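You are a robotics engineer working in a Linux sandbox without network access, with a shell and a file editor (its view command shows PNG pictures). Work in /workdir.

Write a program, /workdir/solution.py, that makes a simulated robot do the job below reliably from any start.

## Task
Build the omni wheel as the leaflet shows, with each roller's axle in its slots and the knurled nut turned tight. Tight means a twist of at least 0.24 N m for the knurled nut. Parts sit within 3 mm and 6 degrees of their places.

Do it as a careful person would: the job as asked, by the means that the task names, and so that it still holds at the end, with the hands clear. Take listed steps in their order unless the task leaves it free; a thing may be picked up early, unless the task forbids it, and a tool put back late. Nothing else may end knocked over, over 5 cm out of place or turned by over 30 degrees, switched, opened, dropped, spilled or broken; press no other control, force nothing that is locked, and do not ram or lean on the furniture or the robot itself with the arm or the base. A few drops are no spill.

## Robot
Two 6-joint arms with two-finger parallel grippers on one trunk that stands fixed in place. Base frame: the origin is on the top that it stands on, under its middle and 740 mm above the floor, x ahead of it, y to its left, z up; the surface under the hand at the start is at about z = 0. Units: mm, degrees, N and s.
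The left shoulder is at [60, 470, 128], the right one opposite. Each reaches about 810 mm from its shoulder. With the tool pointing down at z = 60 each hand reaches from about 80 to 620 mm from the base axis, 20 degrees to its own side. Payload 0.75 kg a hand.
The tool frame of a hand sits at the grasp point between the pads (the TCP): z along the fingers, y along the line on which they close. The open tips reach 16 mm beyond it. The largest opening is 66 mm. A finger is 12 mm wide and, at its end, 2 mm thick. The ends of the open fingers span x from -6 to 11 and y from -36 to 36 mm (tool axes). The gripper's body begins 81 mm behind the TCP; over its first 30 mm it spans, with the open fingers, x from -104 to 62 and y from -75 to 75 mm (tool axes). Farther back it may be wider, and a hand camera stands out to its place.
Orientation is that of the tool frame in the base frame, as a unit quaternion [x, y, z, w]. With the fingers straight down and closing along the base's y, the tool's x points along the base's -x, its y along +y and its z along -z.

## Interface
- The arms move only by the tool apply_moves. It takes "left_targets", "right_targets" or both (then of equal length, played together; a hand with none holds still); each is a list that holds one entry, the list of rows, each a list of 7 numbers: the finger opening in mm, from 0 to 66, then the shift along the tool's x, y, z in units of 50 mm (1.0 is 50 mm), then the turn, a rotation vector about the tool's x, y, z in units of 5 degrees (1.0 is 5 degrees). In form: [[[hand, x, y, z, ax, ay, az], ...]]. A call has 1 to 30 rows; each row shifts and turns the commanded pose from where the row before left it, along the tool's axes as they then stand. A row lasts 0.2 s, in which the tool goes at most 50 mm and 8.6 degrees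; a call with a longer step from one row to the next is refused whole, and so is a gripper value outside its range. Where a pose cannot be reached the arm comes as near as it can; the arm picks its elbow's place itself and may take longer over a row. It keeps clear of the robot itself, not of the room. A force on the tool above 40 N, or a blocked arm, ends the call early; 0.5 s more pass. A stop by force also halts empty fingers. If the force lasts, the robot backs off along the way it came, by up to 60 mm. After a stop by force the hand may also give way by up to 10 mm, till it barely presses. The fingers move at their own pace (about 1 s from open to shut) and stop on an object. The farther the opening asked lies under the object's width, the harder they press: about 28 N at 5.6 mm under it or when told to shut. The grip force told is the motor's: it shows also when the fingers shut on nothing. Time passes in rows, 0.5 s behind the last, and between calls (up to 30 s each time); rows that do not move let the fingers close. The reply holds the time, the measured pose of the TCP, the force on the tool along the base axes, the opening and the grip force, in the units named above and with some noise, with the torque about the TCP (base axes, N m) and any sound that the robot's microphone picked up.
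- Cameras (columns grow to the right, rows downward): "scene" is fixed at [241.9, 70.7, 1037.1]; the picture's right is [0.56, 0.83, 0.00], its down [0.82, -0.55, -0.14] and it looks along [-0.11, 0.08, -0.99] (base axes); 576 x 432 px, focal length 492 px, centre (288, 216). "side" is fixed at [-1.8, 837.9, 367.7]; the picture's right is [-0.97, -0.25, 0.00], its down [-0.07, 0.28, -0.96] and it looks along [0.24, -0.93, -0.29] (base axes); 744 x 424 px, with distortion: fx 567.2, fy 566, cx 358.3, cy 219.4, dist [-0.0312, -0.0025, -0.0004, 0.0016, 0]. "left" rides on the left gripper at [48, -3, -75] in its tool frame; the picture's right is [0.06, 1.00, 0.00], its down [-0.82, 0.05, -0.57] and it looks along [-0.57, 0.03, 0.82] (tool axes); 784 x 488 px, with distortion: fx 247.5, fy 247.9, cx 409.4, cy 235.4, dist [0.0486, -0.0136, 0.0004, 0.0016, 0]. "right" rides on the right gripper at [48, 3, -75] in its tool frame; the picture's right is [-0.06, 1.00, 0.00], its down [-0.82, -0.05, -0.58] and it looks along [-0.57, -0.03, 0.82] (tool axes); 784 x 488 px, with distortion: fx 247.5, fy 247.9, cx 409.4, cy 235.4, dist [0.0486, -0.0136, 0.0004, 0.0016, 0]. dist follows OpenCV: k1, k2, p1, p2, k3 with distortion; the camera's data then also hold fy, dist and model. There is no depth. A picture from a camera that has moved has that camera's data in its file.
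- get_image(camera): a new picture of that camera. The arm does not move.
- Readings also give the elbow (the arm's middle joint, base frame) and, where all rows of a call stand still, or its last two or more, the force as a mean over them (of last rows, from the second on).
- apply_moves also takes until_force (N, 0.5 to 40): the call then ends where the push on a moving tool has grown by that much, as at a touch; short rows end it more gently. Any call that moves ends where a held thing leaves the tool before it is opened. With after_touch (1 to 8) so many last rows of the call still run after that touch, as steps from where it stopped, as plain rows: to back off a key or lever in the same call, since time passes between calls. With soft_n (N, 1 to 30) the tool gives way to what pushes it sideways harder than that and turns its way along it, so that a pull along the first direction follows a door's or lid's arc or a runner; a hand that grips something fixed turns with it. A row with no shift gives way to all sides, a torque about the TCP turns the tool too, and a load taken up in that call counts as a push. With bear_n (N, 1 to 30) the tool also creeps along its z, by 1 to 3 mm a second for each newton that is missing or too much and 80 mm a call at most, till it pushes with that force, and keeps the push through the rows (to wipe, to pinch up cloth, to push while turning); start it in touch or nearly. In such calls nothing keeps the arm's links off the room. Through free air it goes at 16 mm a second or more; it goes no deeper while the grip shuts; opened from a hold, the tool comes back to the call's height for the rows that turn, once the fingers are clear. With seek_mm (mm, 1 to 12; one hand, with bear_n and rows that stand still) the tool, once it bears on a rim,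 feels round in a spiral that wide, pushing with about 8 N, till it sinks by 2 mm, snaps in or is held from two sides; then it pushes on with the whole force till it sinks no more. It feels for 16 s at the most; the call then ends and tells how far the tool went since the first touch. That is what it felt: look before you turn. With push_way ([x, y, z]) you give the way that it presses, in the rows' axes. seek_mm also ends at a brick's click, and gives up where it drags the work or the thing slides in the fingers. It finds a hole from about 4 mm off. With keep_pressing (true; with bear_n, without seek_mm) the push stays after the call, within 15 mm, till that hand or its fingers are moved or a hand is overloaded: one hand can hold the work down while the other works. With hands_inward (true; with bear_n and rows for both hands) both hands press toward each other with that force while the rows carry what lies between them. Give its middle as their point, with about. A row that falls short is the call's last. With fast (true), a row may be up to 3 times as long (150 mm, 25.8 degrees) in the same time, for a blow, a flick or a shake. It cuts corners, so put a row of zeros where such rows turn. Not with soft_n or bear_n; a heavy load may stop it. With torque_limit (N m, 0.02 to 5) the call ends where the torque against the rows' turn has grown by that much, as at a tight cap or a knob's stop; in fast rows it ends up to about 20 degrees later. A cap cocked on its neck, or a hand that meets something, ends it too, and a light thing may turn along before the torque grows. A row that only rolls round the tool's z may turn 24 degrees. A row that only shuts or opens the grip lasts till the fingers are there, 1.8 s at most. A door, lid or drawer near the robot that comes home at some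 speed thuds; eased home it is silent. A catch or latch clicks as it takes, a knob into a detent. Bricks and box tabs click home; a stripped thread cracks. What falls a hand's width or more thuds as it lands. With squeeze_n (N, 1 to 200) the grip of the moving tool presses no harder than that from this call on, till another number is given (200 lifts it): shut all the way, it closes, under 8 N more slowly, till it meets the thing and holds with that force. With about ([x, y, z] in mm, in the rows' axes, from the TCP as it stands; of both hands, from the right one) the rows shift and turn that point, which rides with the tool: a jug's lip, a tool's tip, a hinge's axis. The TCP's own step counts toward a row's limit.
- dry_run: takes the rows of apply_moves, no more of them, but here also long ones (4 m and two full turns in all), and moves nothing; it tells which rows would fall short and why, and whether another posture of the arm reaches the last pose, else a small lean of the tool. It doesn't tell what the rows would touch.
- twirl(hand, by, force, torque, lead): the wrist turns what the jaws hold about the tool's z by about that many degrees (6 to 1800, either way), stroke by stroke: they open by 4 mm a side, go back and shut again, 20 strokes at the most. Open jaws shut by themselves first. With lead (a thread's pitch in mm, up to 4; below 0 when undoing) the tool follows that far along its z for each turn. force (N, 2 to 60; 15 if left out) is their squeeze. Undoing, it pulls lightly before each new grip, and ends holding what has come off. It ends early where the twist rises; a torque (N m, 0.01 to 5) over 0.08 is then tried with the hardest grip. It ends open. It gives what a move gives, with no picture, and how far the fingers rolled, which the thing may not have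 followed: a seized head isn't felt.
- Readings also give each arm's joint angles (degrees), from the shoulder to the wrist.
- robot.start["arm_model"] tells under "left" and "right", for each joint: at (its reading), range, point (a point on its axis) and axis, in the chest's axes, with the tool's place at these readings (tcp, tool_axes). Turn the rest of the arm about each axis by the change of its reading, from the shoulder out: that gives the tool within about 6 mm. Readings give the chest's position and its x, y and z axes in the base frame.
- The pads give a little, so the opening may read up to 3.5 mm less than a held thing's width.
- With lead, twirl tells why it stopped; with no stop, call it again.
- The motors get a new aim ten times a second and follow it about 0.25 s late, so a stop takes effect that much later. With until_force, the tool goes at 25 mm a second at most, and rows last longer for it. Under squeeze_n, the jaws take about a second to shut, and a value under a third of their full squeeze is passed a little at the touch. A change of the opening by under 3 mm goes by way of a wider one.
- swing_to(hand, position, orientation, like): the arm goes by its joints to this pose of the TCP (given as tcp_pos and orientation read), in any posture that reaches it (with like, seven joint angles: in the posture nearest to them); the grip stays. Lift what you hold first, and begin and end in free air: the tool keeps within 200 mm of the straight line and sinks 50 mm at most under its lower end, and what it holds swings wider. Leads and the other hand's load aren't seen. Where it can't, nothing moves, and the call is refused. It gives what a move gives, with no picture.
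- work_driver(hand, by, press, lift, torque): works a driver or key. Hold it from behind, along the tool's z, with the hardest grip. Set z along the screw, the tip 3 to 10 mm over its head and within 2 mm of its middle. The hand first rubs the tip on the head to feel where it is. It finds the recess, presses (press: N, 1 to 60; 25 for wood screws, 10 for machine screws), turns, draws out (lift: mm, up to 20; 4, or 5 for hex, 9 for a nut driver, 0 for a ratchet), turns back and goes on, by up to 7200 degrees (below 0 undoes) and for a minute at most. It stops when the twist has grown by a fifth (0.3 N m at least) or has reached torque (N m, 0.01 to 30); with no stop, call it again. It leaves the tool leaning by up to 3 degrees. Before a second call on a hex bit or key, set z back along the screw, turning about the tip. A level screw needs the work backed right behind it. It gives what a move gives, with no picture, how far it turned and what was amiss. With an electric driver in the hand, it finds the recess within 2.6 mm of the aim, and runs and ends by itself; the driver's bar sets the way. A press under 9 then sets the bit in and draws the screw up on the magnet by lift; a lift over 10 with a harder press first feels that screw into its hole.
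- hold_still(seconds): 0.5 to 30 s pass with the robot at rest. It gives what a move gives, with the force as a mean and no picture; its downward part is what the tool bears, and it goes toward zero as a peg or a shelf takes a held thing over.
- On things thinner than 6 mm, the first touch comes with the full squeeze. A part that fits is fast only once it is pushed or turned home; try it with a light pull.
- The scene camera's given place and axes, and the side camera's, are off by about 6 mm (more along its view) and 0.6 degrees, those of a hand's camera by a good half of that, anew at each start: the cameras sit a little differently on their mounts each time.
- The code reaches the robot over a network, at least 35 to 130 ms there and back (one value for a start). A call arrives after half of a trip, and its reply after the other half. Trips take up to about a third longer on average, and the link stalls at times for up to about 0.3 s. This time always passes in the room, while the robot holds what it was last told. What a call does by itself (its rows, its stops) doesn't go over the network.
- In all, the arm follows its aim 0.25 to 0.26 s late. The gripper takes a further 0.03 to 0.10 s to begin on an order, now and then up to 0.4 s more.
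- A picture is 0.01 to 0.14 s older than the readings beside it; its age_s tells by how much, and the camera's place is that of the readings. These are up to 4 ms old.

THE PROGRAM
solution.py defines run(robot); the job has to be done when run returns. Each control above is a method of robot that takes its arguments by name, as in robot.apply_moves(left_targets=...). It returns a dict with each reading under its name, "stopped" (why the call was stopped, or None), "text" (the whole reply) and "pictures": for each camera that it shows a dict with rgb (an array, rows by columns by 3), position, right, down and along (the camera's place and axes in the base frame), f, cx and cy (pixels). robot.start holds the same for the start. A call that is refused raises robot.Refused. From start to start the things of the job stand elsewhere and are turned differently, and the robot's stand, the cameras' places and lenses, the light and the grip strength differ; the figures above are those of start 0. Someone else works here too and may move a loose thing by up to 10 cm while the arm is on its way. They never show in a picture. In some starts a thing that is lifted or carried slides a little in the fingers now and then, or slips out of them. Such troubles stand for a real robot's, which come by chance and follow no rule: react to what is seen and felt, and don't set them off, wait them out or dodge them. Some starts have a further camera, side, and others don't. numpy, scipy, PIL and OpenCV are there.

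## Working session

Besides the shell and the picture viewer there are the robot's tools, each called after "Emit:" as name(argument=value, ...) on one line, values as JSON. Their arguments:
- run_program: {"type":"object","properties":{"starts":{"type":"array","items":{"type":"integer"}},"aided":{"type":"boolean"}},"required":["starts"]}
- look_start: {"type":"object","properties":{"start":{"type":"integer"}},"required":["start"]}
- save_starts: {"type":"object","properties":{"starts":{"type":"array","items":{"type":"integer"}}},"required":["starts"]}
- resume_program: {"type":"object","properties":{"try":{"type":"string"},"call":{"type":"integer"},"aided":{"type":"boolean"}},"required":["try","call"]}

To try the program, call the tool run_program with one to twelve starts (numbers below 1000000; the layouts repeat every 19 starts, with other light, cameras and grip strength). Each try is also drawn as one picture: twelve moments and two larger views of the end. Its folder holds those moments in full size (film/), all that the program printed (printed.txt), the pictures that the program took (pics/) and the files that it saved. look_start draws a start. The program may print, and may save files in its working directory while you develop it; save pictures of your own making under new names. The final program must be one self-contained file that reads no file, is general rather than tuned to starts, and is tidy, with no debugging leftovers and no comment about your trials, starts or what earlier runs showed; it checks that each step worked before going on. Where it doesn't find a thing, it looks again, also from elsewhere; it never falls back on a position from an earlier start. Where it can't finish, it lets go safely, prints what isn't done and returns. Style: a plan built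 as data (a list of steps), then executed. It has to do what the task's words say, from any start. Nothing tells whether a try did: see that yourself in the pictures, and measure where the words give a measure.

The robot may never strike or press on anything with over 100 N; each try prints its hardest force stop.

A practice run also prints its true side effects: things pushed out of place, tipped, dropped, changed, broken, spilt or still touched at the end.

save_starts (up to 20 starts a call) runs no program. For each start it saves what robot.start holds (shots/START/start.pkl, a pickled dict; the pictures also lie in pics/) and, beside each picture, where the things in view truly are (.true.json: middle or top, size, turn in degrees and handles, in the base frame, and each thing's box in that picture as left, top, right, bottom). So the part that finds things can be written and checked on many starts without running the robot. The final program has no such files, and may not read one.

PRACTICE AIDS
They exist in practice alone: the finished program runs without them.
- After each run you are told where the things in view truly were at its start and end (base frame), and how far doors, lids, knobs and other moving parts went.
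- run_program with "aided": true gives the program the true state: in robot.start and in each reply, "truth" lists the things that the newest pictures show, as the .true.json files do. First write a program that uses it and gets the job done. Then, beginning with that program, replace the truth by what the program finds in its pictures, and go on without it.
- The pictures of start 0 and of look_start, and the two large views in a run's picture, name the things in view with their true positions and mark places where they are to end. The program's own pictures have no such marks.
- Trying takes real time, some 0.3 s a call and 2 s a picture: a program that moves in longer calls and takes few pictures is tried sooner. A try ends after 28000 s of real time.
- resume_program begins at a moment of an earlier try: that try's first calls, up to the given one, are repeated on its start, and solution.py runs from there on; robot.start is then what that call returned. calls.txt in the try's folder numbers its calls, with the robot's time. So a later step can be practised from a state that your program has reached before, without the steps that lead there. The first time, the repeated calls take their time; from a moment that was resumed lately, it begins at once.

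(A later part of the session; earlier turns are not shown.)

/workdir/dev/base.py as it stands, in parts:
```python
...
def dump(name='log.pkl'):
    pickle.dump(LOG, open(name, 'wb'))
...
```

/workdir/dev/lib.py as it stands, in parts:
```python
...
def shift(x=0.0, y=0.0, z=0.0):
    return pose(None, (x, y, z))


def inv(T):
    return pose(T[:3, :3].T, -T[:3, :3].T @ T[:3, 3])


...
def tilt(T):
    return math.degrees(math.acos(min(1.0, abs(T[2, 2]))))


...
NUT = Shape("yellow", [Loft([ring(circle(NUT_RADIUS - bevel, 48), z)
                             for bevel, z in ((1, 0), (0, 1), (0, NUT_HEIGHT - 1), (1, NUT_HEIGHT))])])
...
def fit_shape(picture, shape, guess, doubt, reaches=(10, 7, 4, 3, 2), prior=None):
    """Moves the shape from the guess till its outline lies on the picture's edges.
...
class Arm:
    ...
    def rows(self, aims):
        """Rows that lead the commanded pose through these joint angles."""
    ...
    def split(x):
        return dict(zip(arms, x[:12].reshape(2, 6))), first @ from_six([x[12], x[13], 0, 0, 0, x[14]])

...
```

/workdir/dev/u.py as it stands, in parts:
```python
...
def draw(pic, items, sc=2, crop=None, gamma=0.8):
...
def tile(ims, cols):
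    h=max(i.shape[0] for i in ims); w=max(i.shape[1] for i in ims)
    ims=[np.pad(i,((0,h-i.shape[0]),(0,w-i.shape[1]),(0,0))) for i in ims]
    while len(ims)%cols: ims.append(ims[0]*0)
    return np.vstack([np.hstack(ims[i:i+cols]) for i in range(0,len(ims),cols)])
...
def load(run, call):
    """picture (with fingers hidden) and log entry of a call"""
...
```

Emit:
run_program(starts=[76,77,78,79,80,81,82,83,84,85,86,87], aided=true)

```text
start 76: the program ran to its end; ended at 934 s after 558 calls; force stops 0; side effects: none; picture: runs/035_start76/film.png
truly, at the start (base frame, mm): lower hub middle [173.0, -14.0, 23.0], turned 20.0 degrees; roller middle [246.0, 99.0, 12.0], turned 168.0 degrees; roller middle [333.0, 134.0, 12.0], turned -76.0 degrees; roller middle [58.0, 248.0, 12.0], turned -45.0 degrees; roller middle [200.0, 345.0, 12.0], turned 179.0 degrees; roller middle [18.0, 170.0, 12.0], turned 122.0 degrees; roller middle [381.0, 285.0, 12.0], turned -131.0 degrees; upper hub middle [257.0, -190.0, 10.0], turned -1.0 degrees; knurled nut middle [184.0, -312.0, 8.0], turned 109.0 degrees; leaflet middle [477.0, -19.0, 133.0], turned -95.0 degrees; roller holder middle [205.0, 230.0, 10.0], turned -90.0 degrees; parts bin middle [490.0, 500.0, 63.0], turned -90.0 degrees
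truly, at the end (base frame, mm): lower hub middle [173.0, -11.0, 23.0], turned 19.0 degrees; roller middle [183.0, 40.0, 13.0], turned 169.0 degrees; roller middle [222.0, 6.0, 13.0], turned -71.0 degrees; roller middle [124.0, -28.0, 13.0], turned -71.0 degrees; roller middle [163.0, -62.0, 13.0], turned 169.0 degrees; roller middle [134.0, 23.0, 13.0], turned 49.0 degrees; roller middle [212.0, -46.0, 13.0], turned 49.0 degrees; upper hub middle [173.0, -11.0, 26.0], turned 79.0 degrees; knurled nut middle [165.0, 99.0, 8.0], turned -152.0 degrees; parts bin middle [490.0, 500.0, 63.0], turned -90.0 degrees; roller holder middle [205.0, 230.0, 10.0], turned -90.0 degrees; tape measure middle [540.0, -440.0, 33.0], turned -65.0 degrees
Setback (lay roller 4 in its slots): test drop
Setback (lay roller 5 in its slots): test drop
Setback (start the nut): test drop
Setback (start the nut): the nut has slipped out
Setback (find the parts): stopped in row 1 (right hand): the held thing left the tool; the commanded pose is now the measured one
Not done: start the nut, and the steps after it.
t=934 calls=558 cpu=36

start 77: the program ran to its end; ended at 886 s after 519 calls; force stops 0; side effects: none; picture: runs/035_start77/film.png
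truly, at the start (base frame, mm): lower hub middle [203.0, -40.0, 23.0], turned -103.0 degrees; roller middle [91.0, -19.0, 12.0], turned -121.0 degrees; roller middle [281.0, 262.0, 19.0], turned 75.0 degrees; roller middle [216.0, 101.0, 12.0], turned 55.0 degrees; roller middle [397.0, 234.0, 12.0], turned 166.0 degrees; roller middle [98.0, 221.0, 12.0], turned 19.0 degrees; roller middle [384.0, 286.0, 12.0], turned 176.0 degrees; upper hub middle [138.0, -259.0, 10.0], turned 74.0 degrees; knurled nut middle [259.0, -351.0, 8.0], turned 108.0 degrees; leaflet middle [491.0, -48.0, 133.0], turned -91.0 degrees; roller holder middle [255.0, 230.0, 10.0], turned -90.0 degrees; parts bin middle [540.0, 500.0, 63.0], turned -90.0 degrees
truly, at the end (base frame, mm): lower hub middle [201.0, -57.0, 23.0], turned -158.0 degrees; roller middle [194.0, -109.0, 13.0], turned 172.0 degrees; roller middle [242.0, -90.0, 13.0], turned 52.0 degrees; roller middle [250.0, -38.0, 13.0], turned 112.0 degrees; roller middle [208.0, -6.0, 13.0], turned 171.0 degrees; roller middle [153.0, -76.0, 13.0], turned -68.0 degrees; roller middle [160.0, -25.0, 13.0], turned 52.0 degrees; upper hub middle [201.0, -57.0, 26.0], turned 81.0 degrees; knurled nut middle [201.0, -57.0, 43.0], turned 46.0 degrees; roller holder middle [256.0, 232.0, 10.0], turned -93.0 degrees; parts bin middle [540.0, 500.0, 63.0], turned -90.0 degrees; tape measure middle [590.0, -440.0, 33.0], turned -65.0 degrees
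Setback (lay roller 2 in its slots): test drop
Setback (lay roller 3 in its slots): test drop
Setback (put on the upper hub): test drop
Setback (start the nut): test drop
The wheel is built and its nut is tight.
t=886 calls=519 cpu=37

start 78: the program ran to its end; ended at 917 s after 544 calls; force stops 0; side effects: none; picture: runs/035_start78/film.png
truly, at the start (base frame, mm): lower hub middle [347.0, -62.0, 23.0], turned 108.0 degrees; roller middle [446.0, 269.0, 12.0], turned 28.0 degrees; roller middle [306.0, 107.0, 12.0], turned -14.0 degrees; roller middle [130.0, 34.0, 12.0], turned 57.0 degrees; roller middle [154.0, 261.0, 12.0], turned -12.0 degrees; roller middle [228.0, -30.0, 12.0], turned 167.0 degrees; roller middle [433.0, 109.0, 12.0], turned -15.0 degrees; upper hub middle [82.0, -176.0, 10.0], turned 75.0 degrees; knurled nut middle [347.0, -226.0, 8.0], turned -155.0 degrees; roller holder middle [305.0, 230.0, 10.0], turned -90.0 degrees; leaflet middle [580.0, -25.0, 133.0], turned -87.0 degrees
truly, at the end (base frame, mm): lower hub middle [327.0, -77.0, 23.0], turned -49.0 degrees; roller middle [379.0, -67.0, 13.0], turned -79.0 degrees; roller middle [362.0, -116.0, 13.0], turned -139.0 degrees; roller middle [277.0, -87.0, 13.0], turned -79.0 degrees; roller middle [344.0, -27.0, 13.0], turned -19.0 degrees; roller middle [293.0, -38.0, 13.0], turned 41.0 degrees; roller middle [311.0, -126.0, 13.0], turned -18.0 degrees; upper hub middle [328.0, -77.0, 26.0], turned 131.0 degrees; knurled nut middle [327.0, -77.0, 43.0], turned 62.0 degrees; roller holder middle [305.0, 230.0, 10.0], turned -90.0 degrees; parts bin middle [590.0, 500.0, 63.0], turned -90.0 degrees; tape measure middle [640.0, -440.0, 33.0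], turned -65.0 degrees
Setback (lay roller 2 in its slots): the fingers did not close on the roller
Setback (lay roller 5 in its slots): test drop
Setback (put on the upper hub): test drop
Setback (start the nut): stopped in row 9 (right hand): the held thing left the tool; the commanded pose is now the measured one
Setback (start the nut): test drop
The wheel is built and its nut is tight.
t=917 calls=544 cpu=31

start 79: the program ran to its end; ended at 1044 s after 609 calls; force stops 0; side effects: none; picture: runs/035_start79/film.png
truly, at the start (base frame, mm): lower hub middle [150.0, 16.0, 23.0], turned -85.0 degrees; roller middle [99.0, 146.0, 12.0], turned -163.0 degrees; roller middle [18.0, 307.0, 12.0], turned -164.0 degrees; roller middle [-51.0, 155.0, 12.0], turned 124.0 degrees; roller middle [253.0, 66.0, 12.0], turned -75.0 degrees; roller middle [266.0, 215.0, 12.0], turned 15.0 degrees; roller middle [240.0, 334.0, 12.0], turned -118.0 degrees; upper hub middle [190.0, -189.0, 10.0], turned -36.0 degrees; knurled nut middle [16.0, -125.0, 8.0], turned -103.0 degrees; tape measure middle [490.0, -440.0, 33.0], turned -65.0 degrees; roller holder middle [155.0, 230.0, 10.0], turned -90.0 degrees; parts bin middle [440.0, 500.0, 63.0], turned -90.0 degrees; leaflet middle [430.0, 2.0, 133.0], turned -88.0 degrees
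truly, at the end (base frame, mm): lower hub middle [196.0, 63.0, 23.0], turned -116.0 degrees; roller middle [167.0, 106.0, 13.0], turned 34.0 degrees; roller middle [174.0, 16.0, 13.0], turned 154.0 degrees; roller middle [226.0, 20.0, 13.0], turned 34.0 degrees; roller middle [219.0, 110.0, 13.0], turned -26.0 degrees; roller middle [248.0, 67.0, 13.0], turned 94.0 degrees; roller middle [144.0, 60.0, 13.0], turned -86.0 degrees; upper hub middle [196.0, 63.0, 26.0], turned 124.0 degrees; knurled nut middle [196.0, 63.0, 43.0], turned -46.0 degrees; parts bin middle [440.0, 500.0, 63.0], turned -90.0 degrees; tape measure middle [490.0, -440.0, 33.0], turned -65.0 degrees; roller holder middle [155.0, 230.0, 10.0], turned -90.0 degrees
Setback (lay roller 2 in its slots): test drop
Setback (lay roller 2 in its slots): test drop
Setback (put on the upper hub): test drop
Setback (put on the upper hub): the upper hub is not where it was
Setback (start the nut): test drop
Setback (tighten the nut): there is no clear way for the left hand
The wheel is built and its nut is tight.
t=1044 calls=609 cpu=39

start 80: the program ran to its end; ended at 882 s after 520 calls; force stops 0; side effects: none; picture: runs/035_start80/film.png
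truly, at the start (base frame, mm): lower hub middle [323.0, 8.0, 23.0], turned 22.0 degrees; roller middle [93.0, 150.0, 12.0], turned 86.0 degrees; roller middle [336.0, 121.0, 12.0], turned -11.0 degrees; roller middle [191.0, 48.0, 12.0], turned 12.0 degrees; roller middle [345.0, 355.0, 12.0], turned 32.0 degrees; roller middle [203.0, 359.0, 12.0], turned -53.0 degrees; roller middle [424.0, 210.0, 12.0], turned -71.0 degrees; upper hub middle [311.0, -191.0, 10.0], turned -37.0 degrees; knurled nut middle [313.0, -312.0, 8.0], turned 82.0 degrees; roller holder middle [305.0, 230.0, 10.0], turned -90.0 degrees; leaflet middle [587.0, 17.0, 133.0], turned -85.0 degrees
truly, at the end (base frame, mm): lower hub middle [264.0, -13.0, 23.0], turned 5.0 degrees; roller middle [316.0, -9.0, 13.0], turned 95.0 degrees; roller middle [286.0, 35.0, 13.0], turned -25.0 degrees; roller middle [242.0, -61.0, 13.0], turned 155.0 degrees; roller middle [234.0, 30.0, 13.0], turned -145.0 degrees; roller middle [212.0, -17.0, 13.0], turned -85.0 degrees; roller middle [294.0, -56.0, 13.0], turned -145.0 degrees; upper hub middle [264.0, -13.0, 26.0], turned -115.0 degrees; knurled nut middle [264.0, -13.0, 43.0], turned 66.0 degrees; roller holder middle [305.0, 230.0, 10.0], turned -90.0 degrees; parts bin middle [590.0, 500.0, 63.0], turned -90.0 degrees; tape measure middle [640.0, -440.0, 33.0], turned -65.0 degrees
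Setback (calibrate the arms): the views of the lower hub do not agree
Setback (lay roller 1 in its slots): test drop
Setback (lay roller 3 in its slots): test drop
Setback (put on the upper hub): test drop
Setback (start the nut): test drop
The wheel is built and its nut is tight.
t=882 calls=520 cpu=34

start 81: the program ran to its end; ended at 1401 s after 814 calls; force stops 0; side effects: none; picture: runs/035_start81/film.png
truly, at the start (base frame, mm): lower hub middle [266.0, -76.0, 23.0], turned -110.0 degrees; roller middle [95.0, -93.0, 12.0], turned -102.0 degrees; roller middle [375.0, 11.0, 12.0], turned -82.0 degrees; roller middle [108.0, 141.0, 12.0], turned -29.0 degrees; roller middle [360.0, -287.0, 12.0], turned 176.0 degrees; roller middle [401.0, 263.0, 12.0], turned 57.0 degrees; roller middle [332.0, 238.0, 12.0], turned -156.0 degrees; upper hub middle [210.0, -348.0, 10.0], turned -13.0 degrees; knurled nut middle [388.0, -88.0, 8.0], turned -138.0 degrees; roller holder middle [305.0, 130.0, 10.0], turned -90.0 degrees; leaflet middle [569.0, -66.0, 133.0], turned -94.0 degrees; parts bin middle [590.0, 400.0, 63.0], turned -90.0 degrees
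truly, at the end (base frame, mm): lower hub middle [262.0, -89.0, 23.0], turned -119.0 degrees; roller middle [314.0, -88.0, 13.0], turned -89.0 degrees; roller middle [237.0, -135.0, 13.0], turned 151.0 degrees; roller middle [288.0, -44.0, 13.0], turned -29.0 degrees; roller middle [289.0, -134.0, 13.0], turned -150.0 degrees; roller middle [210.0, -90.0, 13.0], turned 91.0 degrees; roller middle [235.0, -44.0, 13.0], turned 31.0 degrees; upper hub middle [262.0, -89.0, 26.0], turned 60.0 degrees; knurled nut middle [263.0, -90.0, 44.0], turned 105.0 degrees; parts bin middle [590.0, 400.0, 63.0], turned -90.0 degrees; roller holder middle [305.0, 130.0, 10.0], turned -90.0 degrees; tape measure middle [640.0, -540.0, 33.0], turned -65.0 degrees
Setback (lay roller 2 in its slots): test drop
Setback (lay roller 5 in its slots): test drop
Setback (put on the upper hub): test drop
Setback (start the nut): test drop
Not done: tighten the nut, and the steps after it.
t=1401 calls=814 cpu=47

start 82: the program ran to its end; ended at 940 s after 577 calls; force stops 0; side effects: none; picture: runs/035_start82/film.png
truly, at the start (base frame, mm): lower hub middle [209.0, 72.0, 23.0], turned -5.0 degrees; roller middle [65.0, 237.0, 12.0], turned -176.0 degrees; roller middle [296.0, 182.0, 12.0], turned 156.0 degrees; roller middle [230.0, 392.0, 11.0], turned 151.0 degrees; roller middle [88.0, 153.0, 12.0], turned -30.0 degrees; roller middle [371.0, 217.0, 12.0], turned 130.0 degrees; roller middle [431.0, 243.0, 12.0], turned -101.0 degrees; upper hub middle [213.0, -141.0, 10.0], turned -61.0 degrees; knurled nut middle [287.0, -357.0, 8.0], turned 1.0 degrees; roller holder middle [255.0, 280.0, 10.0], turned -90.0 degrees; leaflet middle [525.0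, -48.0, 133.0], turned -80.0 degrees; parts bin middle [540.0, 550.0, 63.0], turned -90.0 degrees
truly, at the end (base frame, mm): lower hub middle [202.0, 39.0, 23.0], turned -28.0 degrees; roller middle [248.0, 15.0, 13.0], turned -118.0 degrees; roller middle [245.0, 67.0, 13.0], turned 122.0 degrees; roller middle [204.0, -14.0, 13.0], turned 2.0 degrees; roller middle [199.0, 91.0, 13.0], turned -178.0 degrees; roller middle [158.0, 10.0, 13.0], turned 122.0 degrees; roller middle [155.0, 64.0, 13.0], turned 62.0 degrees; upper hub middle [201.0, 39.0, 26.0], turned -148.0 degrees; knurled nut middle [202.0, 39.0, 43.0], turned -39.0 degrees; roller holder middle [255.0, 280.0, 10.0], turned -90.0 degrees; parts bin middle [540.0, 550.0, 63.0], turned -90.0 degrees; tape measure middle [590.0, -390.0, 33.0], turned -65.0 degrees
Setback (lay roller 2 in its slots): the roller is not where it was
Setback (check the rollers): the lower hub is not where it was
Setback (put on the upper hub): test drop
Setback (start the nut): test drop
The wheel is built and its nut is tight.
t=940 calls=577 cpu=33

start 83: the program ran to its end; ended at 937 s after 580 calls; force stops 0; side effects: none; picture: runs/035_start83/film.png
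truly, at the start (base frame, mm): lower hub middle [334.0, 14.0, 23.0], turned -90.0 degrees; roller middle [421.0, 121.0, 12.0], turned 95.0 degrees; roller middle [161.0, 31.0, 12.0], turned -75.0 degrees; roller middle [444.0, 264.0, 12.0], turned -62.0 degrees; roller middle [104.0, 210.0, 12.0], turned -49.0 degrees; roller middle [232.0, 36.0, 12.0], turned 55.0 degrees; roller middle [311.0, 372.0, 12.0], turned 151.0 degrees; upper hub middle [381.0, -200.0, 10.0], turned -175.0 degrees; knurled nut middle [224.0, -337.0, 8.0], turned -48.0 degrees; roller holder middle [305.0, 230.0, 10.0], turned -90.0 degrees; leaflet middle [582.0, -13.0, 133.0], turned -90.0 degrees
truly, at the end (base frame, mm): lower hub middle [323.0, 1.0, 23.0], turned -112.0 degrees; roller middle [342.0, 50.0, 13.0], turned 158.0 degrees; roller middle [356.0, -39.0, 13.0], turned -142.0 degrees; roller middle [291.0, 42.0, 13.0], turned -142.0 degrees; roller middle [375.0, 9.0, 13.0], turned -82.0 degrees; roller middle [304.0, -47.0, 13.0], turned -21.0 degrees; roller middle [272.0, -7.0, 13.0], turned 98.0 degrees; upper hub middle [323.0, 1.0, 26.0], turned -52.0 degrees; knurled nut middle [323.0, 1.0, 43.0], turned -82.0 degrees; roller holder middle [305.0, 230.0, 10.0], turned -90.0 degrees; parts bin middle [590.0, 500.0, 63.0], turned -90.0 degrees; tape measure middle [640.0, -440.0, 33.0], turned -65.0 degrees
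Setback (lay roller 2 in its slots): test drop
Setback (put on the upper hub): the fingers did not close on the upper hub
Setback (put on the upper hub): test drop
Setback (start the nut): test drop
The wheel is built and its nut is tight.
t=937 calls=580 cpu=35

start 84: the program ran to its end; ended at 1126 s after 538 calls; force stops 0; side effects: none; picture: runs/035_start84/film.png
truly, at the start (base frame, mm): lower hub middle [243.0, -57.0, 23.0], turned 2.0 degrees; roller middle [80.0, -20.0, 12.0], turned -94.0 degrees; roller middle [356.0, 270.0, 12.0], turned -165.0 degrees; roller middle [227.0, 263.0, 12.0], turned -81.0 degrees; roller middle [313.0, 199.0, 12.0], turned 46.0 degrees; roller middle [44.0, 226.0, 19.0], turned -121.0 degrees; roller middle [214.0, 174.0, 12.0], turned -43.0 degrees; upper hub middle [240.0, -260.0, 10.0], turned 63.0 degrees; knurled nut middle [108.0, -346.0, 8.0], turned 128.0 degrees; leaflet middle [463.0, -65.0, 133.0], turned -88.0 degrees; roller holder middle [91.0, 197.0, 10.0], turned -86.0 degrees; parts bin middle [490.0, 450.0, 63.0], turned -90.0 degrees
truly, at the end (base frame, mm): lower hub middle [250.0, -39.0, 23.0], turned -3.0 degrees; roller middle [274.0, -86.0, 13.0], turned -153.0 degrees; roller middle [334.0, -319.0, 11.0], turned 90.0 degrees; roller middle [198.0, -36.0, 13.0], turned -93.0 degrees; roller middle [226.0, 7.0, 13.0], turned 27.0 degrees; roller middle [221.0, -81.0, 12.0], turned -115.0 degrees; roller middle [278.0, 5.0, 13.0], turned -33.0 degrees; upper hub middle [240.0, -260.0, 10.0], turned 63.0 degrees; knurled nut middle [108.0, -346.0, 8.0], turned 128.0 degrees; parts bin middle [490.0, 450.0, 63.0], turned -90.0 degrees; tape measure middle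 [540.0, -490.0, 33.0], turned -65.0 degrees; roller holder middle [66.0, 200.0, 10.0], turned -87.0 degrees
Setback (lay roller 2 in its slots): test drop
Setback (lay roller 4 in its slots): test drop
Setback (lay roller 5 in its slots): the roller's axle does not go into its slots
Setback (lay roller 5 in its slots): the fingers do not get down to the roller
Setback (lay roller 5 in its slots): the fingers do not get down to the roller
Setback (lay roller 5 in its slots): the fingers do not get down to the roller
Setback (lay roller 5 in its slots): the fingers do not get down to the roller
Setback (lay roller 5 in its slots): stopped in row 4 (right hand): the held thing left the tool; the commanded pose is now the measured one
Setback (lay roller 5 in its slots): the roller is not where it was
Setback (lay roller 5 in its slots): the roller is not where it was
Setback (lay roller 5 in its slots): the roller is not where it was
Setback (lay roller 5 in its slots): the roller is not where it was
Setback (lay roller 5 in its slots): the fingers do not get down to the roller
Setback (lay roller 5 in its slots): the roller is not where it was
Not done: lay roller 5 in its slots, and the steps after it.
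t=1126 calls=538 cpu=99

start 85: the program ran to its end; ended at 1361 s after 675 calls; force stops 0; side effects: none; picture: runs/035_start85/film.png
truly, at the start (base frame, mm): lower hub middle [217.0, 71.0, 23.0], turned -102.0 degrees; roller middle [-4.0, 223.0, 12.0], turned 138.0 degrees; roller middle [390.0, 346.0, 12.0], turned 121.0 degrees; roller middle [313.0, 175.0, 12.0], turned 171.0 degrees; roller middle [94.0, 203.0, 12.0], turned 49.0 degrees; roller middle [348.0, 122.0, 12.0], turned 160.0 degrees; roller middle [79.0, 112.0, 12.0], turned -103.0 degrees; upper hub middle [201.0, -198.0, 10.0], turned 3.0 degrees; knurled nut middle [390.0, -135.0, 8.0], turned -124.0 degrees; leaflet middle [550.0, 78.0, 133.0], turned -94.0 degrees; roller holder middle [255.0, 280.0, 10.0], turned -90.0 degrees; parts bin middle [540.0, 550.0, 63.0], turned -90.0 degrees
truly, at the end (base frame, mm): lower hub middle [218.0, 50.0, 23.0], turned -122.0 degrees; roller middle [242.0, 4.0, 13.0], turned 28.0 degrees; roller middle [166.0, 52.0, 13.0], turned -92.0 degrees; roller middle [313.0, 175.0, 12.0], turned 171.0 degrees; roller middle [245.0, 94.0, 13.0], turned 148.0 degrees; roller middle [193.0, 96.0, 13.0], turned 28.0 degrees; roller middle [270.0, 48.0, 13.0], turned -92.0 degrees; upper hub middle [201.0, -198.0, 10.0], turned 3.0 degrees; knurled nut middle [390.0, -135.0, 8.0], turned -124.0 degrees; roller holder middle [255.0, 280.0, 10.0], turned -90.0 degrees; parts bin middle [540.0, 550.0, 63.0], turned -90.0 degrees; tape measure middle [589.0, -390.0, 33.0], turned -65.0 degrees
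Setback (lay roller 1 in its slots): test drop
Setback (lay roller 4 in its slots): test drop
Setback (lay roller 5 in its slots): no roller is within reach
Setback (lay roller 6 in its slots): no roller is to be seen
Setback (lay roller 6 in its slots): no roller is within reach
Setback (lay roller 6 in its slots): the roller is not where it was
Setback (lay roller 6 in its slots): the roller is not where it was
Setback (lay roller 6 in its slots): no roller is to be seen
Setback (lay roller 6 in its slots): the roller is not where it was
Setback (lay roller 6 in its slots): no roller is within reach
Setback (lay roller 6 in its slots): the roller is not where it was
Setback (lay roller 6 in its slots): no roller is to be seen
Setback (lay roller 6 in its slots): the roller is not where it was
Setback (lay roller 6 in its slots): no roller is within reach
Setback (lay roller 6 in its slots): the roller is not where it was
Not done: lay roller 6 in its slots, and the steps after it.
t=1361 calls=675 cpu=151

start 86: the program ran to its end; ended at 850 s after 422 calls; force stops 0; side effects: none; picture: runs/035_start86/film.png
truly, at the start (base frame, mm): lower hub middle [194.0, -27.0, 23.0], turned -135.0 degrees; roller middle [389.0, 184.0, 12.0], turned 121.0 degrees; roller middle [248.0, 285.0, 12.0], turned -162.0 degrees; roller middle [204.0, 148.0, 17.0], turned 32.0 degrees; roller middle [48.0, 234.0, 12.0], turned -38.0 degrees; roller middle [422.0, 251.0, 12.0], turned 26.0 degrees; roller middle [130.0, 143.0, 12.0], turned 96.0 degrees; upper hub middle [253.0, -263.0, 10.0], turned -141.0 degrees; knurled nut middle [55.0, -168.0, 8.0], turned 67.0 degrees; tape measure middle [590.0, -490.0, 33.0], turned -65.0 degrees; roller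 holder middle [255.0, 180.0, 10.0], turned -90.0 degrees; leaflet middle [501.0, -128.0, 133.0], turned -81.0 degrees; parts bin middle [540.0, 450.0, 63.0], turned -90.0 degrees
truly, at the end (base frame, mm): lower hub middle [194.0, -26.0, 23.0], turned -135.0 degrees; roller middle [208.0, -76.0, 13.0], turned -165.0 degrees; roller middle [181.0, 23.0, 13.0], turned -165.0 degrees; roller middle [204.0, 148.0, 16.0], turned 38.0 degrees; roller middle [52.0, 305.0, 12.0], turned -180.0 degrees; roller middle [232.0, 154.0, 22.0], turned -53.0 degrees; roller middle [232.0, 10.0, 13.0], turned 135.0 degrees; upper hub middle [253.0, -263.0, 10.0], turned -141.0 degrees; knurled nut middle [55.0, -168.0, 8.0], turned 67.0 degrees; roller holder middle [255.0, 180.0, 10.0], turned -90.0 degrees; tape measure middle [590.0, -490.0, 33.0], turned -65.0 degrees; leaflet middle [501.0, -128.0, 133.0], turned -81.0 degrees
op
Setback (lay roller 4 in its slots): the roller is not where it was
Setback (lay roller 4 in its slots): the roller is not where it was
Setback (lay roller 4 in its slots): there is no clear way for the left hand
Setback (lay roller 4 in its slots): there is no clear way for the left hand
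Setback (lay roller 4 in its slots): there is no clear way for the left hand
Setback (lay roller 4 in its slots): the fingers do not get round the roller
Setback (find the parts): there is no clear way for the left hand
Setback (find the parts): there is no clear way for the left hand
Setback (find the parts): there is no clear way for the left hand
Setback (find the parts): there is no clear way for the left hand
Setback (find the parts): there is no clear way for the left hand
Setback (find the parts): there is no clear way for the left hand
Setback (find the parts): there is no clear way for the left hand
Setback (find the parts): there is no clear way for the left hand
Setback (find the parts): there is no clear way for the left hand
Setback (find the parts): there is no clear way for the left hand
Setback (find the parts): there is no clear way for the left hand
Setback (find the parts): there is no clear way for the left hand
Setback (find the parts): there is no clear way for the left hand
Setback (find the parts): there is no clear way for the left hand
Setback (find the parts): there is no clear way for the left hand
Setback (find the parts): there is no clear way for the left hand
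Setback (find the parts): there is no clear way for the left hand
Setback (find the parts): there is no clear way for the left hand
Setback (find the parts): there is no clear way for the left hand
Setback (find the parts): there is no clear way for the left hand
Setback (find the parts): there is no clear way for the left hand
Setback (find the parts): there is no clear way for the left hand
Setback (find the parts): there is no clear way for the left hand
Setback (find the parts): there is no clear way for the left hand
Setback (find the parts): there is no clear way for the left hand
Setback (find the parts): there is no clear way for the left hand
Setback (find the parts): there is no clear way for the left hand
Setback (find the parts): there is no clear way for the left hand
Setback (find the parts): there is no clear way for the left hand
Setback (find the parts): there is no clear way for the left hand
Not done: find the parts, and the steps after it.
t=850 calls=422 cpu=83

start 87: the program ran to its end; ended at 883 s after 543 calls; force stops 0; side effects: none; picture: runs/035_start87/film.png
truly, at the start (base frame, mm): lower hub middle [303.0, 5.0, 23.0], turned -115.0 degrees; roller middle [276.0, 316.0, 12.0], turned -142.0 degrees; roller middle [86.0, -30.0, 12.0], turned 122.0 degrees; roller middle [455.0, 247.0, 12.0], turned 14.0 degrees; roller middle [71.0, 274.0, 12.0], turned 168.0 degrees; roller middle [177.0, 70.0, 12.0], turned -98.0 degrees; roller middle [388.0, 155.0, 12.0], turned -9.0 degrees; upper hub middle [275.0, -174.0, 10.0], turned 98.0 degrees; knurled nut middle [185.0, -373.0, 8.0], turned -140.0 degrees; roller holder middle [255.0, 180.0, 10.0], turned -90.0 degrees; leaflet middle [531.0, -131.0,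 133.0], turned -88.0 degrees; parts bin middle [540.0, 450.0, 63.0], turned -90.0 degrees
truly, at the end (base frame, mm): lower hub middle [301.0, 5.0, 23.0], turned -127.0 degrees; roller middle [281.0, 53.0, 13.0], turned 23.0 degrees; roller middle [323.0, -42.0, 13.0], turned -157.0 degrees; roller middle [353.0, 0.0, 13.0], turned -97.0 degrees; roller middle [271.0, -36.0, 13.0], turned 143.0 degrees; roller middle [250.0, 12.0, 13.0], turned -97.0 degrees; roller middle [333.0, 47.0, 13.0], turned -37.0 degrees; upper hub middle [302.0, 5.0, 26.0], turned -7.0 degrees; knurled nut middle [301.0, 5.0, 43.0], turned -76.0 degrees; parts bin middle [540.0, 450.0, 63.0], turned -90.0 degrees; roller holder middle [255.0, 180.0, 10.0], turned -90.0 degrees; tape measure middle [590.0, -490.0, 33.0], turned -65.0 degrees
Setback (lay roller 5 in its slots): test drop
Setback (put on the upper hub): test drop
Setback (start the nut): test drop
The wheel is built and its nut is tight.
t=882 calls=543 cpu=34
```

```bash
cd /workdir; cat /tmp/m1.txt | cut -c1-330 | grep -v "ok t.*HIT.* -5 " | head -20; awk '/ start_nut/{f=1} f' runs/035_start76/trace.txt | grep -v "nudge\|fit \|lower h\|move " | cut -c1-170 | sed -n '8,62p'
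```

```text
168 L16 ok t953 n500 5s moved lower hub to 340,9 @32; moved lower hub to 255,41 @280; dropped upper hub at 173,-58 t0 @300; dropped nut at 145,-273 t90 @349; HIT right -6 at 153,-268,39 @350 | 
217 L8 ok t902 n485 12s moved lower hub to 250,-121 @128; dropped roller at 269,14 t0 @202; HIT left -10 at 257,19,28 @203; dropped upper hub at 223,-270 t0 @305 | 
290 L5 FAIL t227 n90 1s moved lower hub to 274,-136 @16; moved lower hub to 291,-219 @29 | 1x (calibrate the arms): the views of the lower hub do not agree; 1x (calibrate the arms): the right camera does not see the lower hub well; 3x (calibrate the arms): the right hand cannot get a view; 1x Not done: calibrate the arms, and th
299 L14 ok t978 n532 5s moved lower hub to 217,-137 @120; HIT right -12 at 282,-319,19 @171; dropped roller at 227,32 t0 @290 | 
375 L14 ok t945 n515 5s moved lower hub to 272,-201 @144; HIT right -10 at 282,-319,19 @171 | 
384 L4 ok t891 n463 5s moved lower hub to 305,-44 @32; moved lower hub to 265,-12 @48; dropped upper hub at 294,-159 t0 @305 | 4x (calibrate the arms): the views of the lower hub do not agree
394 L14 ok t1007 n525 5s moved lower hub to 278,-90 @25; dropped nut at 248,-167 t90 @377 | 3x (calibrate the arms): the views of the lower hub do not agree
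437 L0 FAIL t1148 n549 9s moved upper hub to 251,-148 @14; moved lower hub to 213,-11 @26; dropped roller at 280,24 t0 @124 | 3x (calibrate the arms): the views of the lower hub do not agree; 1x (lay roller 2 in its slots): the held thing left the tool; 1x Not done: lay roller 4 in its slots, and the steps after it.
451 L14 ok t1023 n556 5s moved lower hub to 246,-125 @120; HIT right -12 at 282,-319,19 @171; dropped upper hub at 149,-42 t0 @378; dropped upper hub at 125,-165 t0 @398 | 2x (put on the upper hub): the held thing left the tool
ok 384 of 386
357   586       set_grip 26.5 -> 32.3
360   591     TEXT test drop nut at (185.0 -299.4 62.6 h-119.8 t12.5)
360   591     resume
361   592     !! take test drop
361   592   !! start_nut test drop
361   592 free_hands
363   596 survey
365   599       overlook leaflet (382.0 -12.0 0.0 h-3.0 t0.0) bin [374. 438.]
365   599 inspect
367   606     see_nut None true [([188.0, -306.0, 8.0], 108.0, 0)]
367   606   = {0, 1, 2, 3, 4, 5} True None
367   606 start_nut
367   606   take right nut@(183.8 -310.3 0.0 h0.0 t0.0)
367   606     approach right nut@(183.8 -310.3 0.0 h0.0 t0.0)
369   610         notice [nut@(182.9 -305.7 0.0 h-0.0 t0.0)]
371   612         notice [nut@(182.6 -305.8 0.0 h-0.0 t0.0)]
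371   612       = [nut@(182.6 -305.8 0.0 h-0.0 t0.0) hold(4.0,(184.4 -302.8 18.5 h-120.0 t15.0),50,34)]
378   622       descend ok
379   624       set_grip 26.5 -> 32.2
382   628       see_load (-6.1 -0.0 21.4 h-117.3 t26.4) pitch -12.8
382   628   lay_aside right [right left]
382   628     put_down right (200.0 -280.0 0.0 h-0.5 t0.0)
384   630         see_load (-5.7 0.1 21.1 h-117.3 t26.4) pitch -12.8
388   637         descend ok
389   638         set_grip 44.2 -> 44.2
391   642 start_nut
391   642   take right nut@(200.0 -280.0 0.0 h-0.5 t0.0)
391   642     approach right nut@(200.0 -280.0 0.0 h-0.5 t0.0)
393   644         notice [nut@(199.6 -281.8 0.0 h-0.0 t0.0)]
395   647         notice [nut@(199.4 -281.6 0.0 h0.0 t0.0)]
395   647       = [nut@(199.4 -281.6 0.0 h0.0 t0.0) hold(4.0,(201.1 -278.6 18.5 h-120.0 t15.0),50,34)]
402   657       descend ok
403   659       set_grip 26.5 -> 32.0
405   664     !! take the nut has slipped out
405   664   !! start_nut the nut has slipped out
405   664 free_hands
405   664 survey
406   664         STOPPED stopped in row 1 (right hand): the held thing left the tool; the commanded pose is now the measured one
406   664       !! overlook stopped in row 1 (right hand): the held thing left the tool; the commanded pose is now the measured one
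406   664     !! search stopped in row 1 (right hand): the held thing left the tool; the commanded pose is now the measured one
406   664   !! survey stopped in row 1 (right hand): the held thing left the tool; the commanded pose is now the measured one
406   664 free_hands
406   664 survey
408   668       overlook leaflet (382.0 -12.0 0.0 h-3.0 t0.0) bin [374. 438.]
408   668 inspect
410   674     see_nut None true [([207.0, -287.0, 8.0], 102.0, 0)]
410   674   = {0, 1, 2, 3, 4, 5} True None
410   674 start_nut
410   674   take right nut@(203.1 -291.1 0.0 h-0.0 t0.0)
410   674     approach right nut@(203.1 -291.1 0.0 h-0.0 t0.0)
412   678         notice [nut@(201.8 -286.6 0.0 h-0.0 t0.0)]
412   678       = [nut@(201.8 -286.6 0.0 h-0.0 t0.0) hold(4.0,(204.2 -284.1 18.5 h-135.0 t15.0),50,34)]
419   689       descend ok
420   690       set_grip 26.5 -> 33.0
423   694       see_load (-4.4 -0.2 21.8 h-132.4 t24.4) pitch -17.3
```

```bash
cd /workdir && awk '/ start_nut/{f=1} f' runs/035_start76/trace.txt | grep  "hold(\|see_load\|set_grip\|put_down\|!!" | cut -c1-150 | sed -n '16,60p'; echo; grep -h -A12 "= \[nut" runs/03[25]_*/trace.txt | grep "hold(\|see_load" | awk '/hold/{h=$0} /see_load/{print substr(h,index(h,"hold")), $4,$5,$6,$8}' | sort | cut -c1-100 | awk 'NR%2'
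```

```text
406   664       !! overlook stopped in row 1 (right hand): the held thing left the tool; the commanded pose is now the measured one
406   664     !! search stopped in row 1 (right hand): the held thing left the tool; the commanded pose is now the measured one
406   664   !! survey stopped in row 1 (right hand): the held thing left the tool; the commanded pose is now the measured one
412   678       = [nut@(201.8 -286.6 0.0 h-0.0 t0.0) hold(4.0,(204.2 -284.1 18.5 h-135.0 t15.0),50,34)]
420   690       set_grip 26.5 -> 33.0
423   694       see_load (-4.4 -0.2 21.8 h-132.4 t24.4) pitch -17.3
423   694     put_down right (220.0 -280.0 0.0 h-0.8 t0.0)
425   697         see_load (-6.1 -0.2 20.0 h-128.8 t36.5) pitch -25.2
430   705         set_grip 45.0 -> 45.0
434   712       = [nut@(221.0 -279.2 0.0 h0.0 t0.0) hold(0.0,(221.4 -278.8 19.0 h-135.0 t0.0),50,34)]
443   726       set_grip 26.5 -> 32.8
446   730       see_load (0.3 -0.1 18.8 h-134.9 t0.5) pitch 0.0
448   736     see_load (0.2 -0.1 18.7 h-122.9 t0.4) pitch -0.0
450   738     see_load (-0.5 -0.1 18.2 h-122.3 t11.6) pitch -6.5
452   742     put_down right (160.0 100.0 0.0 h169.2 t0.0)
454   744         see_load (-0.5 -0.1 18.3 h-122.3 t11.6) pitch -6.6
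460   753         set_grip 44.8 -> 44.6
466   769       = [nut@(162.1 101.7 0.0 h-180.0 t0.0) hold(0.0,(162.3 101.3 19.0 h105.0 t0.0),50,34)]
475   782       set_grip 26.5 -> 32.8
478   786       see_load (0.1 -0.2 17.2 h-75.0 t0.9) pitch -0.9
480   792     see_load (-3.4 0.4 21.2 h-75.5 t12.1) pitch -3.9
482   793     see_load (-4.2 0.5 22.0 h-75.5 t12.1) pitch -3.9
484   797     put_down left (180.0 -120.0 0.0 h178.3 t0.0)
486   802         see_load (-0.4 -0.0 17.9 h-75.0 t0.9) pitch -0.8
492   812         set_grip 44.2 -> 44.0
497   827       = [nut@(181.7 -124.7 0.0 h180.0 t0.0) hold(0.0,(181.8 -124.2 19.0 h-105.0 t0.0),50,34)]
506   841       set_grip 26.5 -> 31.8
509   845       see_load (0.7 0.0 19.0 h75.2 t0.2) pitch -0.2
511   851     see_load (0.0 0.0 18.4 h75.5 t11.9) pitch 2.8
513   853     see_load (-0.0 0.0 18.4 h75.5 t11.8) pitch 2.9
515   856     put_down right (160.0 100.0 0.0 h-28.4 t0.0)
517   859         see_load (-0.1 0.0 18.6 h75.5 t11.6) pitch 2.9
524   869         set_grip 43.8 -> 43.8
530   885       = [nut@(161.2 101.0 0.0 h0.0 t0.0) hold(0.0,(161.3 100.5 19.0 h105.0 t0.0),50,34)]
539   900       set_grip 26.5 -> 32.0
542   904       see_load (0.8 -0.2 19.2 h105.1 t0.9) pitch 0.9
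544   910     see_load (0.5 0.0 19.6 h93.1 t0.9) pitch 0.9
546   911     see_load (-2.8 0.4 23.5 h92.8 t12.0) pitch 1.6
548   915     put_down left (160.0 100.0 0.0 h159.6 t0.0)
550   917         see_load (-2.6 0.3 23.3 h93.1 t0.9) pitch 0.9
555   925         set_grip 44.0 -> 44.0

hold(0.0,(114.7 -183.5 19.0 h-105.0 t0.0),50,34)] (-0.5 -0.1 18.9 t11.5)
hold(0.0,(121.5 -178.9 19.0 h-105.0 t0.0),50,34)] (1.0 -0.0 19.3 t1.9)
hold(0.0,(159.0 -241.4 19.0 h-120.0 t0.0),50,34)] (0.2 -0.1 19.0 t0.6)
hold(0.0,(162.3 101.3 19.0 h105.0 t0.0),50,34)] (0.1 -0.2 17.2 t0.9)
hold(0.0,(163.2 -247.4 19.0 h-120.0 t0.0),50,34)] (1.9 -0.1 17.4 t1.9)
hold(0.0,(181.8 -124.2 19.0 h-105.0 t0.0),50,34)] (0.7 0.0 19.0 t0.2)
hold(0.0,(238.2 -320.1 19.0 h-135.0 t0.0),50,34)] (0.8 0.0 22.2 t1.2)
hold(0.0,(241.2 -17.7 19.0 h-105.0 t0.0),50,34)] (-1.4 0.1 16.6 t0.9)
hold(0.0,(257.6 -350.7 19.0 h-135.0 t0.0),50,34)] (0.6 0.0 17.9 t0.4)
hold(0.0,(283.4 -347.9 19.0 h-150.0 t0.0),50,34)] (1.3 -0.0 16.6 t0.6)
hold(0.0,(311.9 -313.2 19.0 h-150.0 t0.0),50,34)] (-0.6 -0.0 17.2 t0.9)
hold(0.0,(341.7 -218.3 19.0 h-135.0 t0.0),50,34)] (1.5 -0.0 19.4 t0.5)
hold(0.0,(350.4 -223.5 19.0 h-135.0 t0.0),50,34)] (0.9 -0.1 19.0 t2.0)
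hold(0.0,(380.2 -100.4 19.0 h-135.0 t0.0),50,34)] (0.4 -0.0 19.6 t0.5)
hold(0.0,(381.0 -93.6 19.0 h-135.0 t0.0),50,34)] (-1.1 0.0 19.1 t12.3)
hold(0.0,(387.4 -259.9 19.0 h-150.0 t0.0),50,34)] (0.2 -0.1 18.7 t0.4)
hold(0.0,(392.7 -281.5 19.0 h-150.0 t0.0),50,34)] (1.2 -0.0 18.4 t0.8)
hold(0.1,(117.5 20.6 19.0 h-120.0 t0.0),50,34)] (-0.0 0.0 17.2 t11.5)
hold(0.1,(120.2 21.0 19.0 h-120.0 t0.0),50,34)] (-0.1 -0.0 18.2 t11.3)
hold(0.1,(379.0 -59.4 19.0 h-90.0 t0.0),50,34)] (-0.1 0.1 16.9 t0.6)
hold(0.2,(391.8 -135.6 19.0 h150.0 t0.0),50,34)] (0.5 -0.1 18.6 t0.6)
hold(4.0,(184.4 -302.8 18.5 h-120.0 t15.0),50,34)] (-6.1 -0.0 21.4 t26.4)
hold(4.0,(204.2 -284.1 18.5 h-135.0 t15.0),50,34)] (-4.4 -0.2 21.8 t24.4)
hold(4.0,(209.7 -361.3 18.5 h-150.0 t15.0),50,34)] (-3.4 -0.4 22.1 t2.3)
hold(5.0,(122.7 -322.8 17.2 h-120.0 t30.0),50,34)] (-3.8 -0.1 18.1 t28.2)
```

```bash
cd /workdir/dev && cat > t_n4.py <<'E'
from u import *
ims=[]; rows=[]
for d in sorted(glob.glob('/workdir/runs/03[25]_*')):
    r=d.split('/')[-1]; L=pickle.load(open(d+'/log.pkl','rb')); first=None
    for e in L:
        if len(e)>7 and e[7]['load']=='nut':
            t=[t for t in e[6] or [] if t['name']=='knurled nut']
            if e[2][-1]=='take': first=e[7]['held']
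            if first is None: continue
            p,_=load(r,e[0]); out=[]
            for dt in (0.3,2,6):
                f=max((fit_shape(p,NUT,e[3]@shift(x,0,z)@first,(3,3,2,dt,dt,.01),(8,5,3,2),e[3]@first) for x,z in ((0,0),(0,4),(4,2),(-4,2))),key=lambda f:f.count)
                h=inv(e[3])@f.pose; out.append((tilt(f.pose),f.count,f.share,*h[:3,3]))
            rows.append((r,e[0],t[0]['tilt'] if t else -1,out))
            if r.endswith('76') and e[0] in(382,450,480,511,546,425): ims.append(draw(p,[(NUT,f.pose)],3,(330,170,490,330)))
pickle.dump(rows,open('/tmp/n4.pkl','wb'))
for r,n,t,out in rows:
    if t>3 or out[0][2]<.8 or out[1][0]>3.5: print(r[4:],n,t,' | '.join('t%.1f %d %.2f (%.1f %.1f %.1f)'%o for o in out))
print(len(rows),[np.percentile([abs(o[k][0]-t) for _,_,t,o in rows if t>=0],(50,90,98)) for k in range(3)])
cv2.imwrite('/tmp/a.png',tile(ims,3))
E
python3 t_n4.py | tail -42
```

```text
start68 314 2 t2.0 53 0.72 (-3.9 -0.5 21.4) | t6.5 59 0.82 (-3.3 -0.4 20.0) | t1.4 52 0.70 (-1.7 -0.3 19.0)
start68 316 11 t10.8 54 0.74 (-3.9 -0.5 21.5) | t5.4 57 0.79 (-3.8 -0.4 20.4) | t4.9 56 0.78 (-4.0 -0.4 20.5)
start72 366 0 t0.3 59 0.79 (1.2 -0.0 18.4) | t2.1 60 0.80 (1.0 0.0 18.6) | t2.6 60 0.79 (1.0 0.1 18.5)
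start72 368 0 t0.5 57 0.76 (1.3 -0.0 18.1) | t2.1 60 0.80 (1.1 0.0 18.2) | t3.0 59 0.79 (1.0 0.0 18.3)
start72 370 1 t0.7 55 0.71 (1.4 0.1 17.8) | t0.3 56 0.77 (1.3 0.0 17.9) | t1.8 57 0.76 (1.3 0.2 17.9)
start72 374 12 t12.4 66 0.88 (0.9 -0.1 18.6) | t11.1 66 0.88 (0.8 -0.0 18.7) | t10.3 66 0.88 (0.7 -0.0 18.8)
start73 335 1 t1.0 56 0.69 (-5.4 -0.4 22.4) | t5.3 66 0.84 (-4.3 -0.3 20.5) | t3.8 57 0.70 (-3.4 -0.4 19.8)
start73 337 11 t11.4 57 0.71 (-5.2 -0.2 22.2) | t6.8 66 0.84 (-4.6 -0.3 20.8) | t6.9 69 0.86 (-4.5 -0.3 20.6)
start76 384 12 t12.2 70 0.93 (-3.3 0.0 20.9) | t11.3 72 0.95 (-3.2 -0.3 20.6) | t11.5 71 0.93 (-3.1 -0.3 20.5)
start76 423 1 t1.4 63 0.80 (-1.8 -0.2 21.3) | t4.6 69 0.87 (-1.9 -0.3 20.8) | t2.8 68 0.86 (-1.1 -0.4 20.2)
start76 425 11 t11.1 68 0.85 (-0.8 -0.1 20.0) | t7.0 67 0.85 (-1.8 -0.3 20.6) | t10.7 69 0.87 (-0.8 -0.1 20.0)
start76 454 13 t12.5 78 1.00 (0.2 -0.1 18.8) | t11.1 79 1.00 (0.0 -0.1 18.9) | t10.6 78 1.00 (-0.1 -0.1 18.9)
start76 480 1 t1.1 51 0.62 (0.0 -0.0 17.4) | t5.2 54 0.66 (-3.7 0.4 21.7) | t9.0 55 0.68 (-3.7 0.5 21.6)
start76 482 2 t1.7 52 0.63 (0.1 0.0 17.3) | t2.6 55 0.65 (-0.1 -0.1 17.4) | t10.8 56 0.68 (-3.7 0.4 21.6)
start76 486 12 t11.7 71 0.87 (0.0 -0.0 17.4) | t13.4 71 0.87 (-0.2 -0.0 17.6) | t13.9 71 0.87 (-0.2 0.0 17.7)
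start76 511 1 t0.6 55 0.71 (0.6 -0.0 19.0) | t1.0 55 0.71 (0.4 0.0 19.1) | t1.8 56 0.73 (0.4 0.0 19.1)
start76 513 2 t1.6 54 0.70 (0.7 -0.0 18.8) | t1.4 54 0.70 (0.7 0.1 18.8) | t1.9 53 0.69 (0.7 0.1 18.8)
start76 517 12 t12.1 73 0.95 (0.5 0.0 19.0) | t11.4 75 0.96 (0.5 -0.1 19.1) | t11.1 77 0.99 (0.4 -0.1 19.1)
start76 544 1 t1.0 48 0.59 (0.6 0.0 19.5) | t1.9 51 0.61 (0.5 -0.0 19.6) | t11.3 55 0.69 (-3.2 0.5 24.0)
start76 546 1 t1.1 50 0.62 (-0.9 0.1 21.3) | t2.0 47 0.57 (0.4 -0.0 19.6) | t10.0 56 0.71 (-3.2 0.5 24.1)
start76 550 12 t11.7 64 0.77 (0.6 -0.1 19.5) | t13.0 63 0.76 (0.5 -0.1 19.6) | t13.6 62 0.76 (0.4 -0.1 19.7)
start77 379 1 t0.4 64 0.78 (0.7 -0.0 17.7) | t0.4 60 0.74 (0.7 -0.0 17.7) | t0.8 63 0.77 (0.6 -0.0 17.8)
start78 388 11 t10.9 72 0.84 (1.8 -0.0 18.8) | t9.2 71 0.84 (1.5 -0.0 19.0) | t8.6 73 0.85 (1.5 -0.0 19.1)
start78 417 1 t0.8 65 0.76 (1.6 -0.0 19.0) | t0.4 65 0.76 (1.6 -0.0 19.1) | t0.4 64 0.74 (1.5 -0.0 19.1)
start79 413 12 t12.0 69 0.91 (0.2 -0.1 19.4) | t9.8 70 0.92 (-0.1 0.0 19.5) | t9.0 68 0.91 (-0.2 -0.0 19.6)
start81 324 12 t12.1 67 0.81 (-0.4 -0.0 17.6) | t10.5 68 0.81 (-0.7 -0.0 17.9) | t10.1 69 0.82 (-0.8 -0.0 17.9)
start81 345 1 t0.6 65 0.78 (-0.3 -0.0 17.2) | t1.2 67 0.80 (-0.5 -0.0 17.4) | t1.6 66 0.80 (-0.6 -0.0 17.5)
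start81 365 179 t0.7 63 0.78 (-0.2 0.0 18.9) | t1.0 66 0.80 (-0.3 0.0 19.0) | t1.4 67 0.82 (-0.4 0.0 19.1)
start81 367 168 t12.1 64 0.78 (-0.1 -0.0 18.9) | t10.2 65 0.79 (-0.4 -0.0 19.1) | t9.8 66 0.80 (-0.4 -0.0 19.1)
start81 388 179 t0.8 66 0.79 (0.3 0.0 19.8) | t0.9 66 0.80 (0.1 0.1 19.9) | t1.2 65 0.79 (0.0 0.1 20.0)
start81 390 179 t0.1 72 0.87 (0.4 -0.0 19.6) | t2.3 75 0.88 (0.2 0.0 19.8) | t3.0 74 0.88 (0.1 0.0 19.8)
start81 392 179 t0.2 72 0.86 (0.5 -0.0 19.5) | t1.5 73 0.87 (0.3 -0.0 19.7) | t2.4 72 0.87 (0.3 -0.1 19.7)
start82 355 12 t12.0 64 0.80 (1.1 0.0 16.6) | t10.6 61 0.76 (0.9 -0.1 16.8) | t10.2 63 0.78 (0.8 -0.2 16.8)
start82 379 12 t12.0 64 0.80 (0.8 -0.1 17.4) | t10.6 66 0.81 (0.6 -0.1 17.6) | t10.0 66 0.81 (0.5 -0.1 17.6)
start82 400 0 t0.2 63 0.79 (0.6 -0.1 18.5) | t2.6 63 0.79 (0.3 -0.1 18.7) | t4.2 65 0.79 (0.2 -0.1 18.7)
start82 402 12 t11.9 66 0.81 (0.6 -0.2 18.5) | t10.2 66 0.81 (0.5 -0.2 18.6) | t9.5 65 0.79 (0.4 -0.2 18.6)
start83 393 1 t1.3 74 0.93 (1.1 0.0 16.6) | t3.8 76 0.93 (0.7 0.0 16.9) | t4.2 76 0.93 (0.7 0.0 16.9)
start87 375 1 t1.0 55 0.71 (-2.9 -0.2 20.1) | t3.7 62 0.82 (-2.8 -0.3 19.7) | t2.3 51 0.67 (-2.2 -0.2 19.2)
start87 377 15 t14.5 63 0.83 (-1.8 -0.1 18.8) | t13.9 63 0.83 (-1.7 -0.1 18.8) | t13.4 63 0.83 (-1.7 -0.1 18.9)
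start87 379 15 t15.0 64 0.85 (-1.6 -0.1 18.4) | t15.8 66 0.87 (-1.6 -0.1 18.3) | t16.0 66 0.87 (-1.6 -0.1 18.3)
start87 383 0 t0.5 60 0.80 (-3.6 -0.3 20.7) | t4.4 68 0.91 (-3.7 -0.4 19.9) | t1.9 70 0.95 (-2.9 -0.2 19.6)
103 [array([  0.29,   0.63, 178.32]), array([  1.47,   4.31, 177.46]), array([  1.94,   5.83, 176.61])]
```

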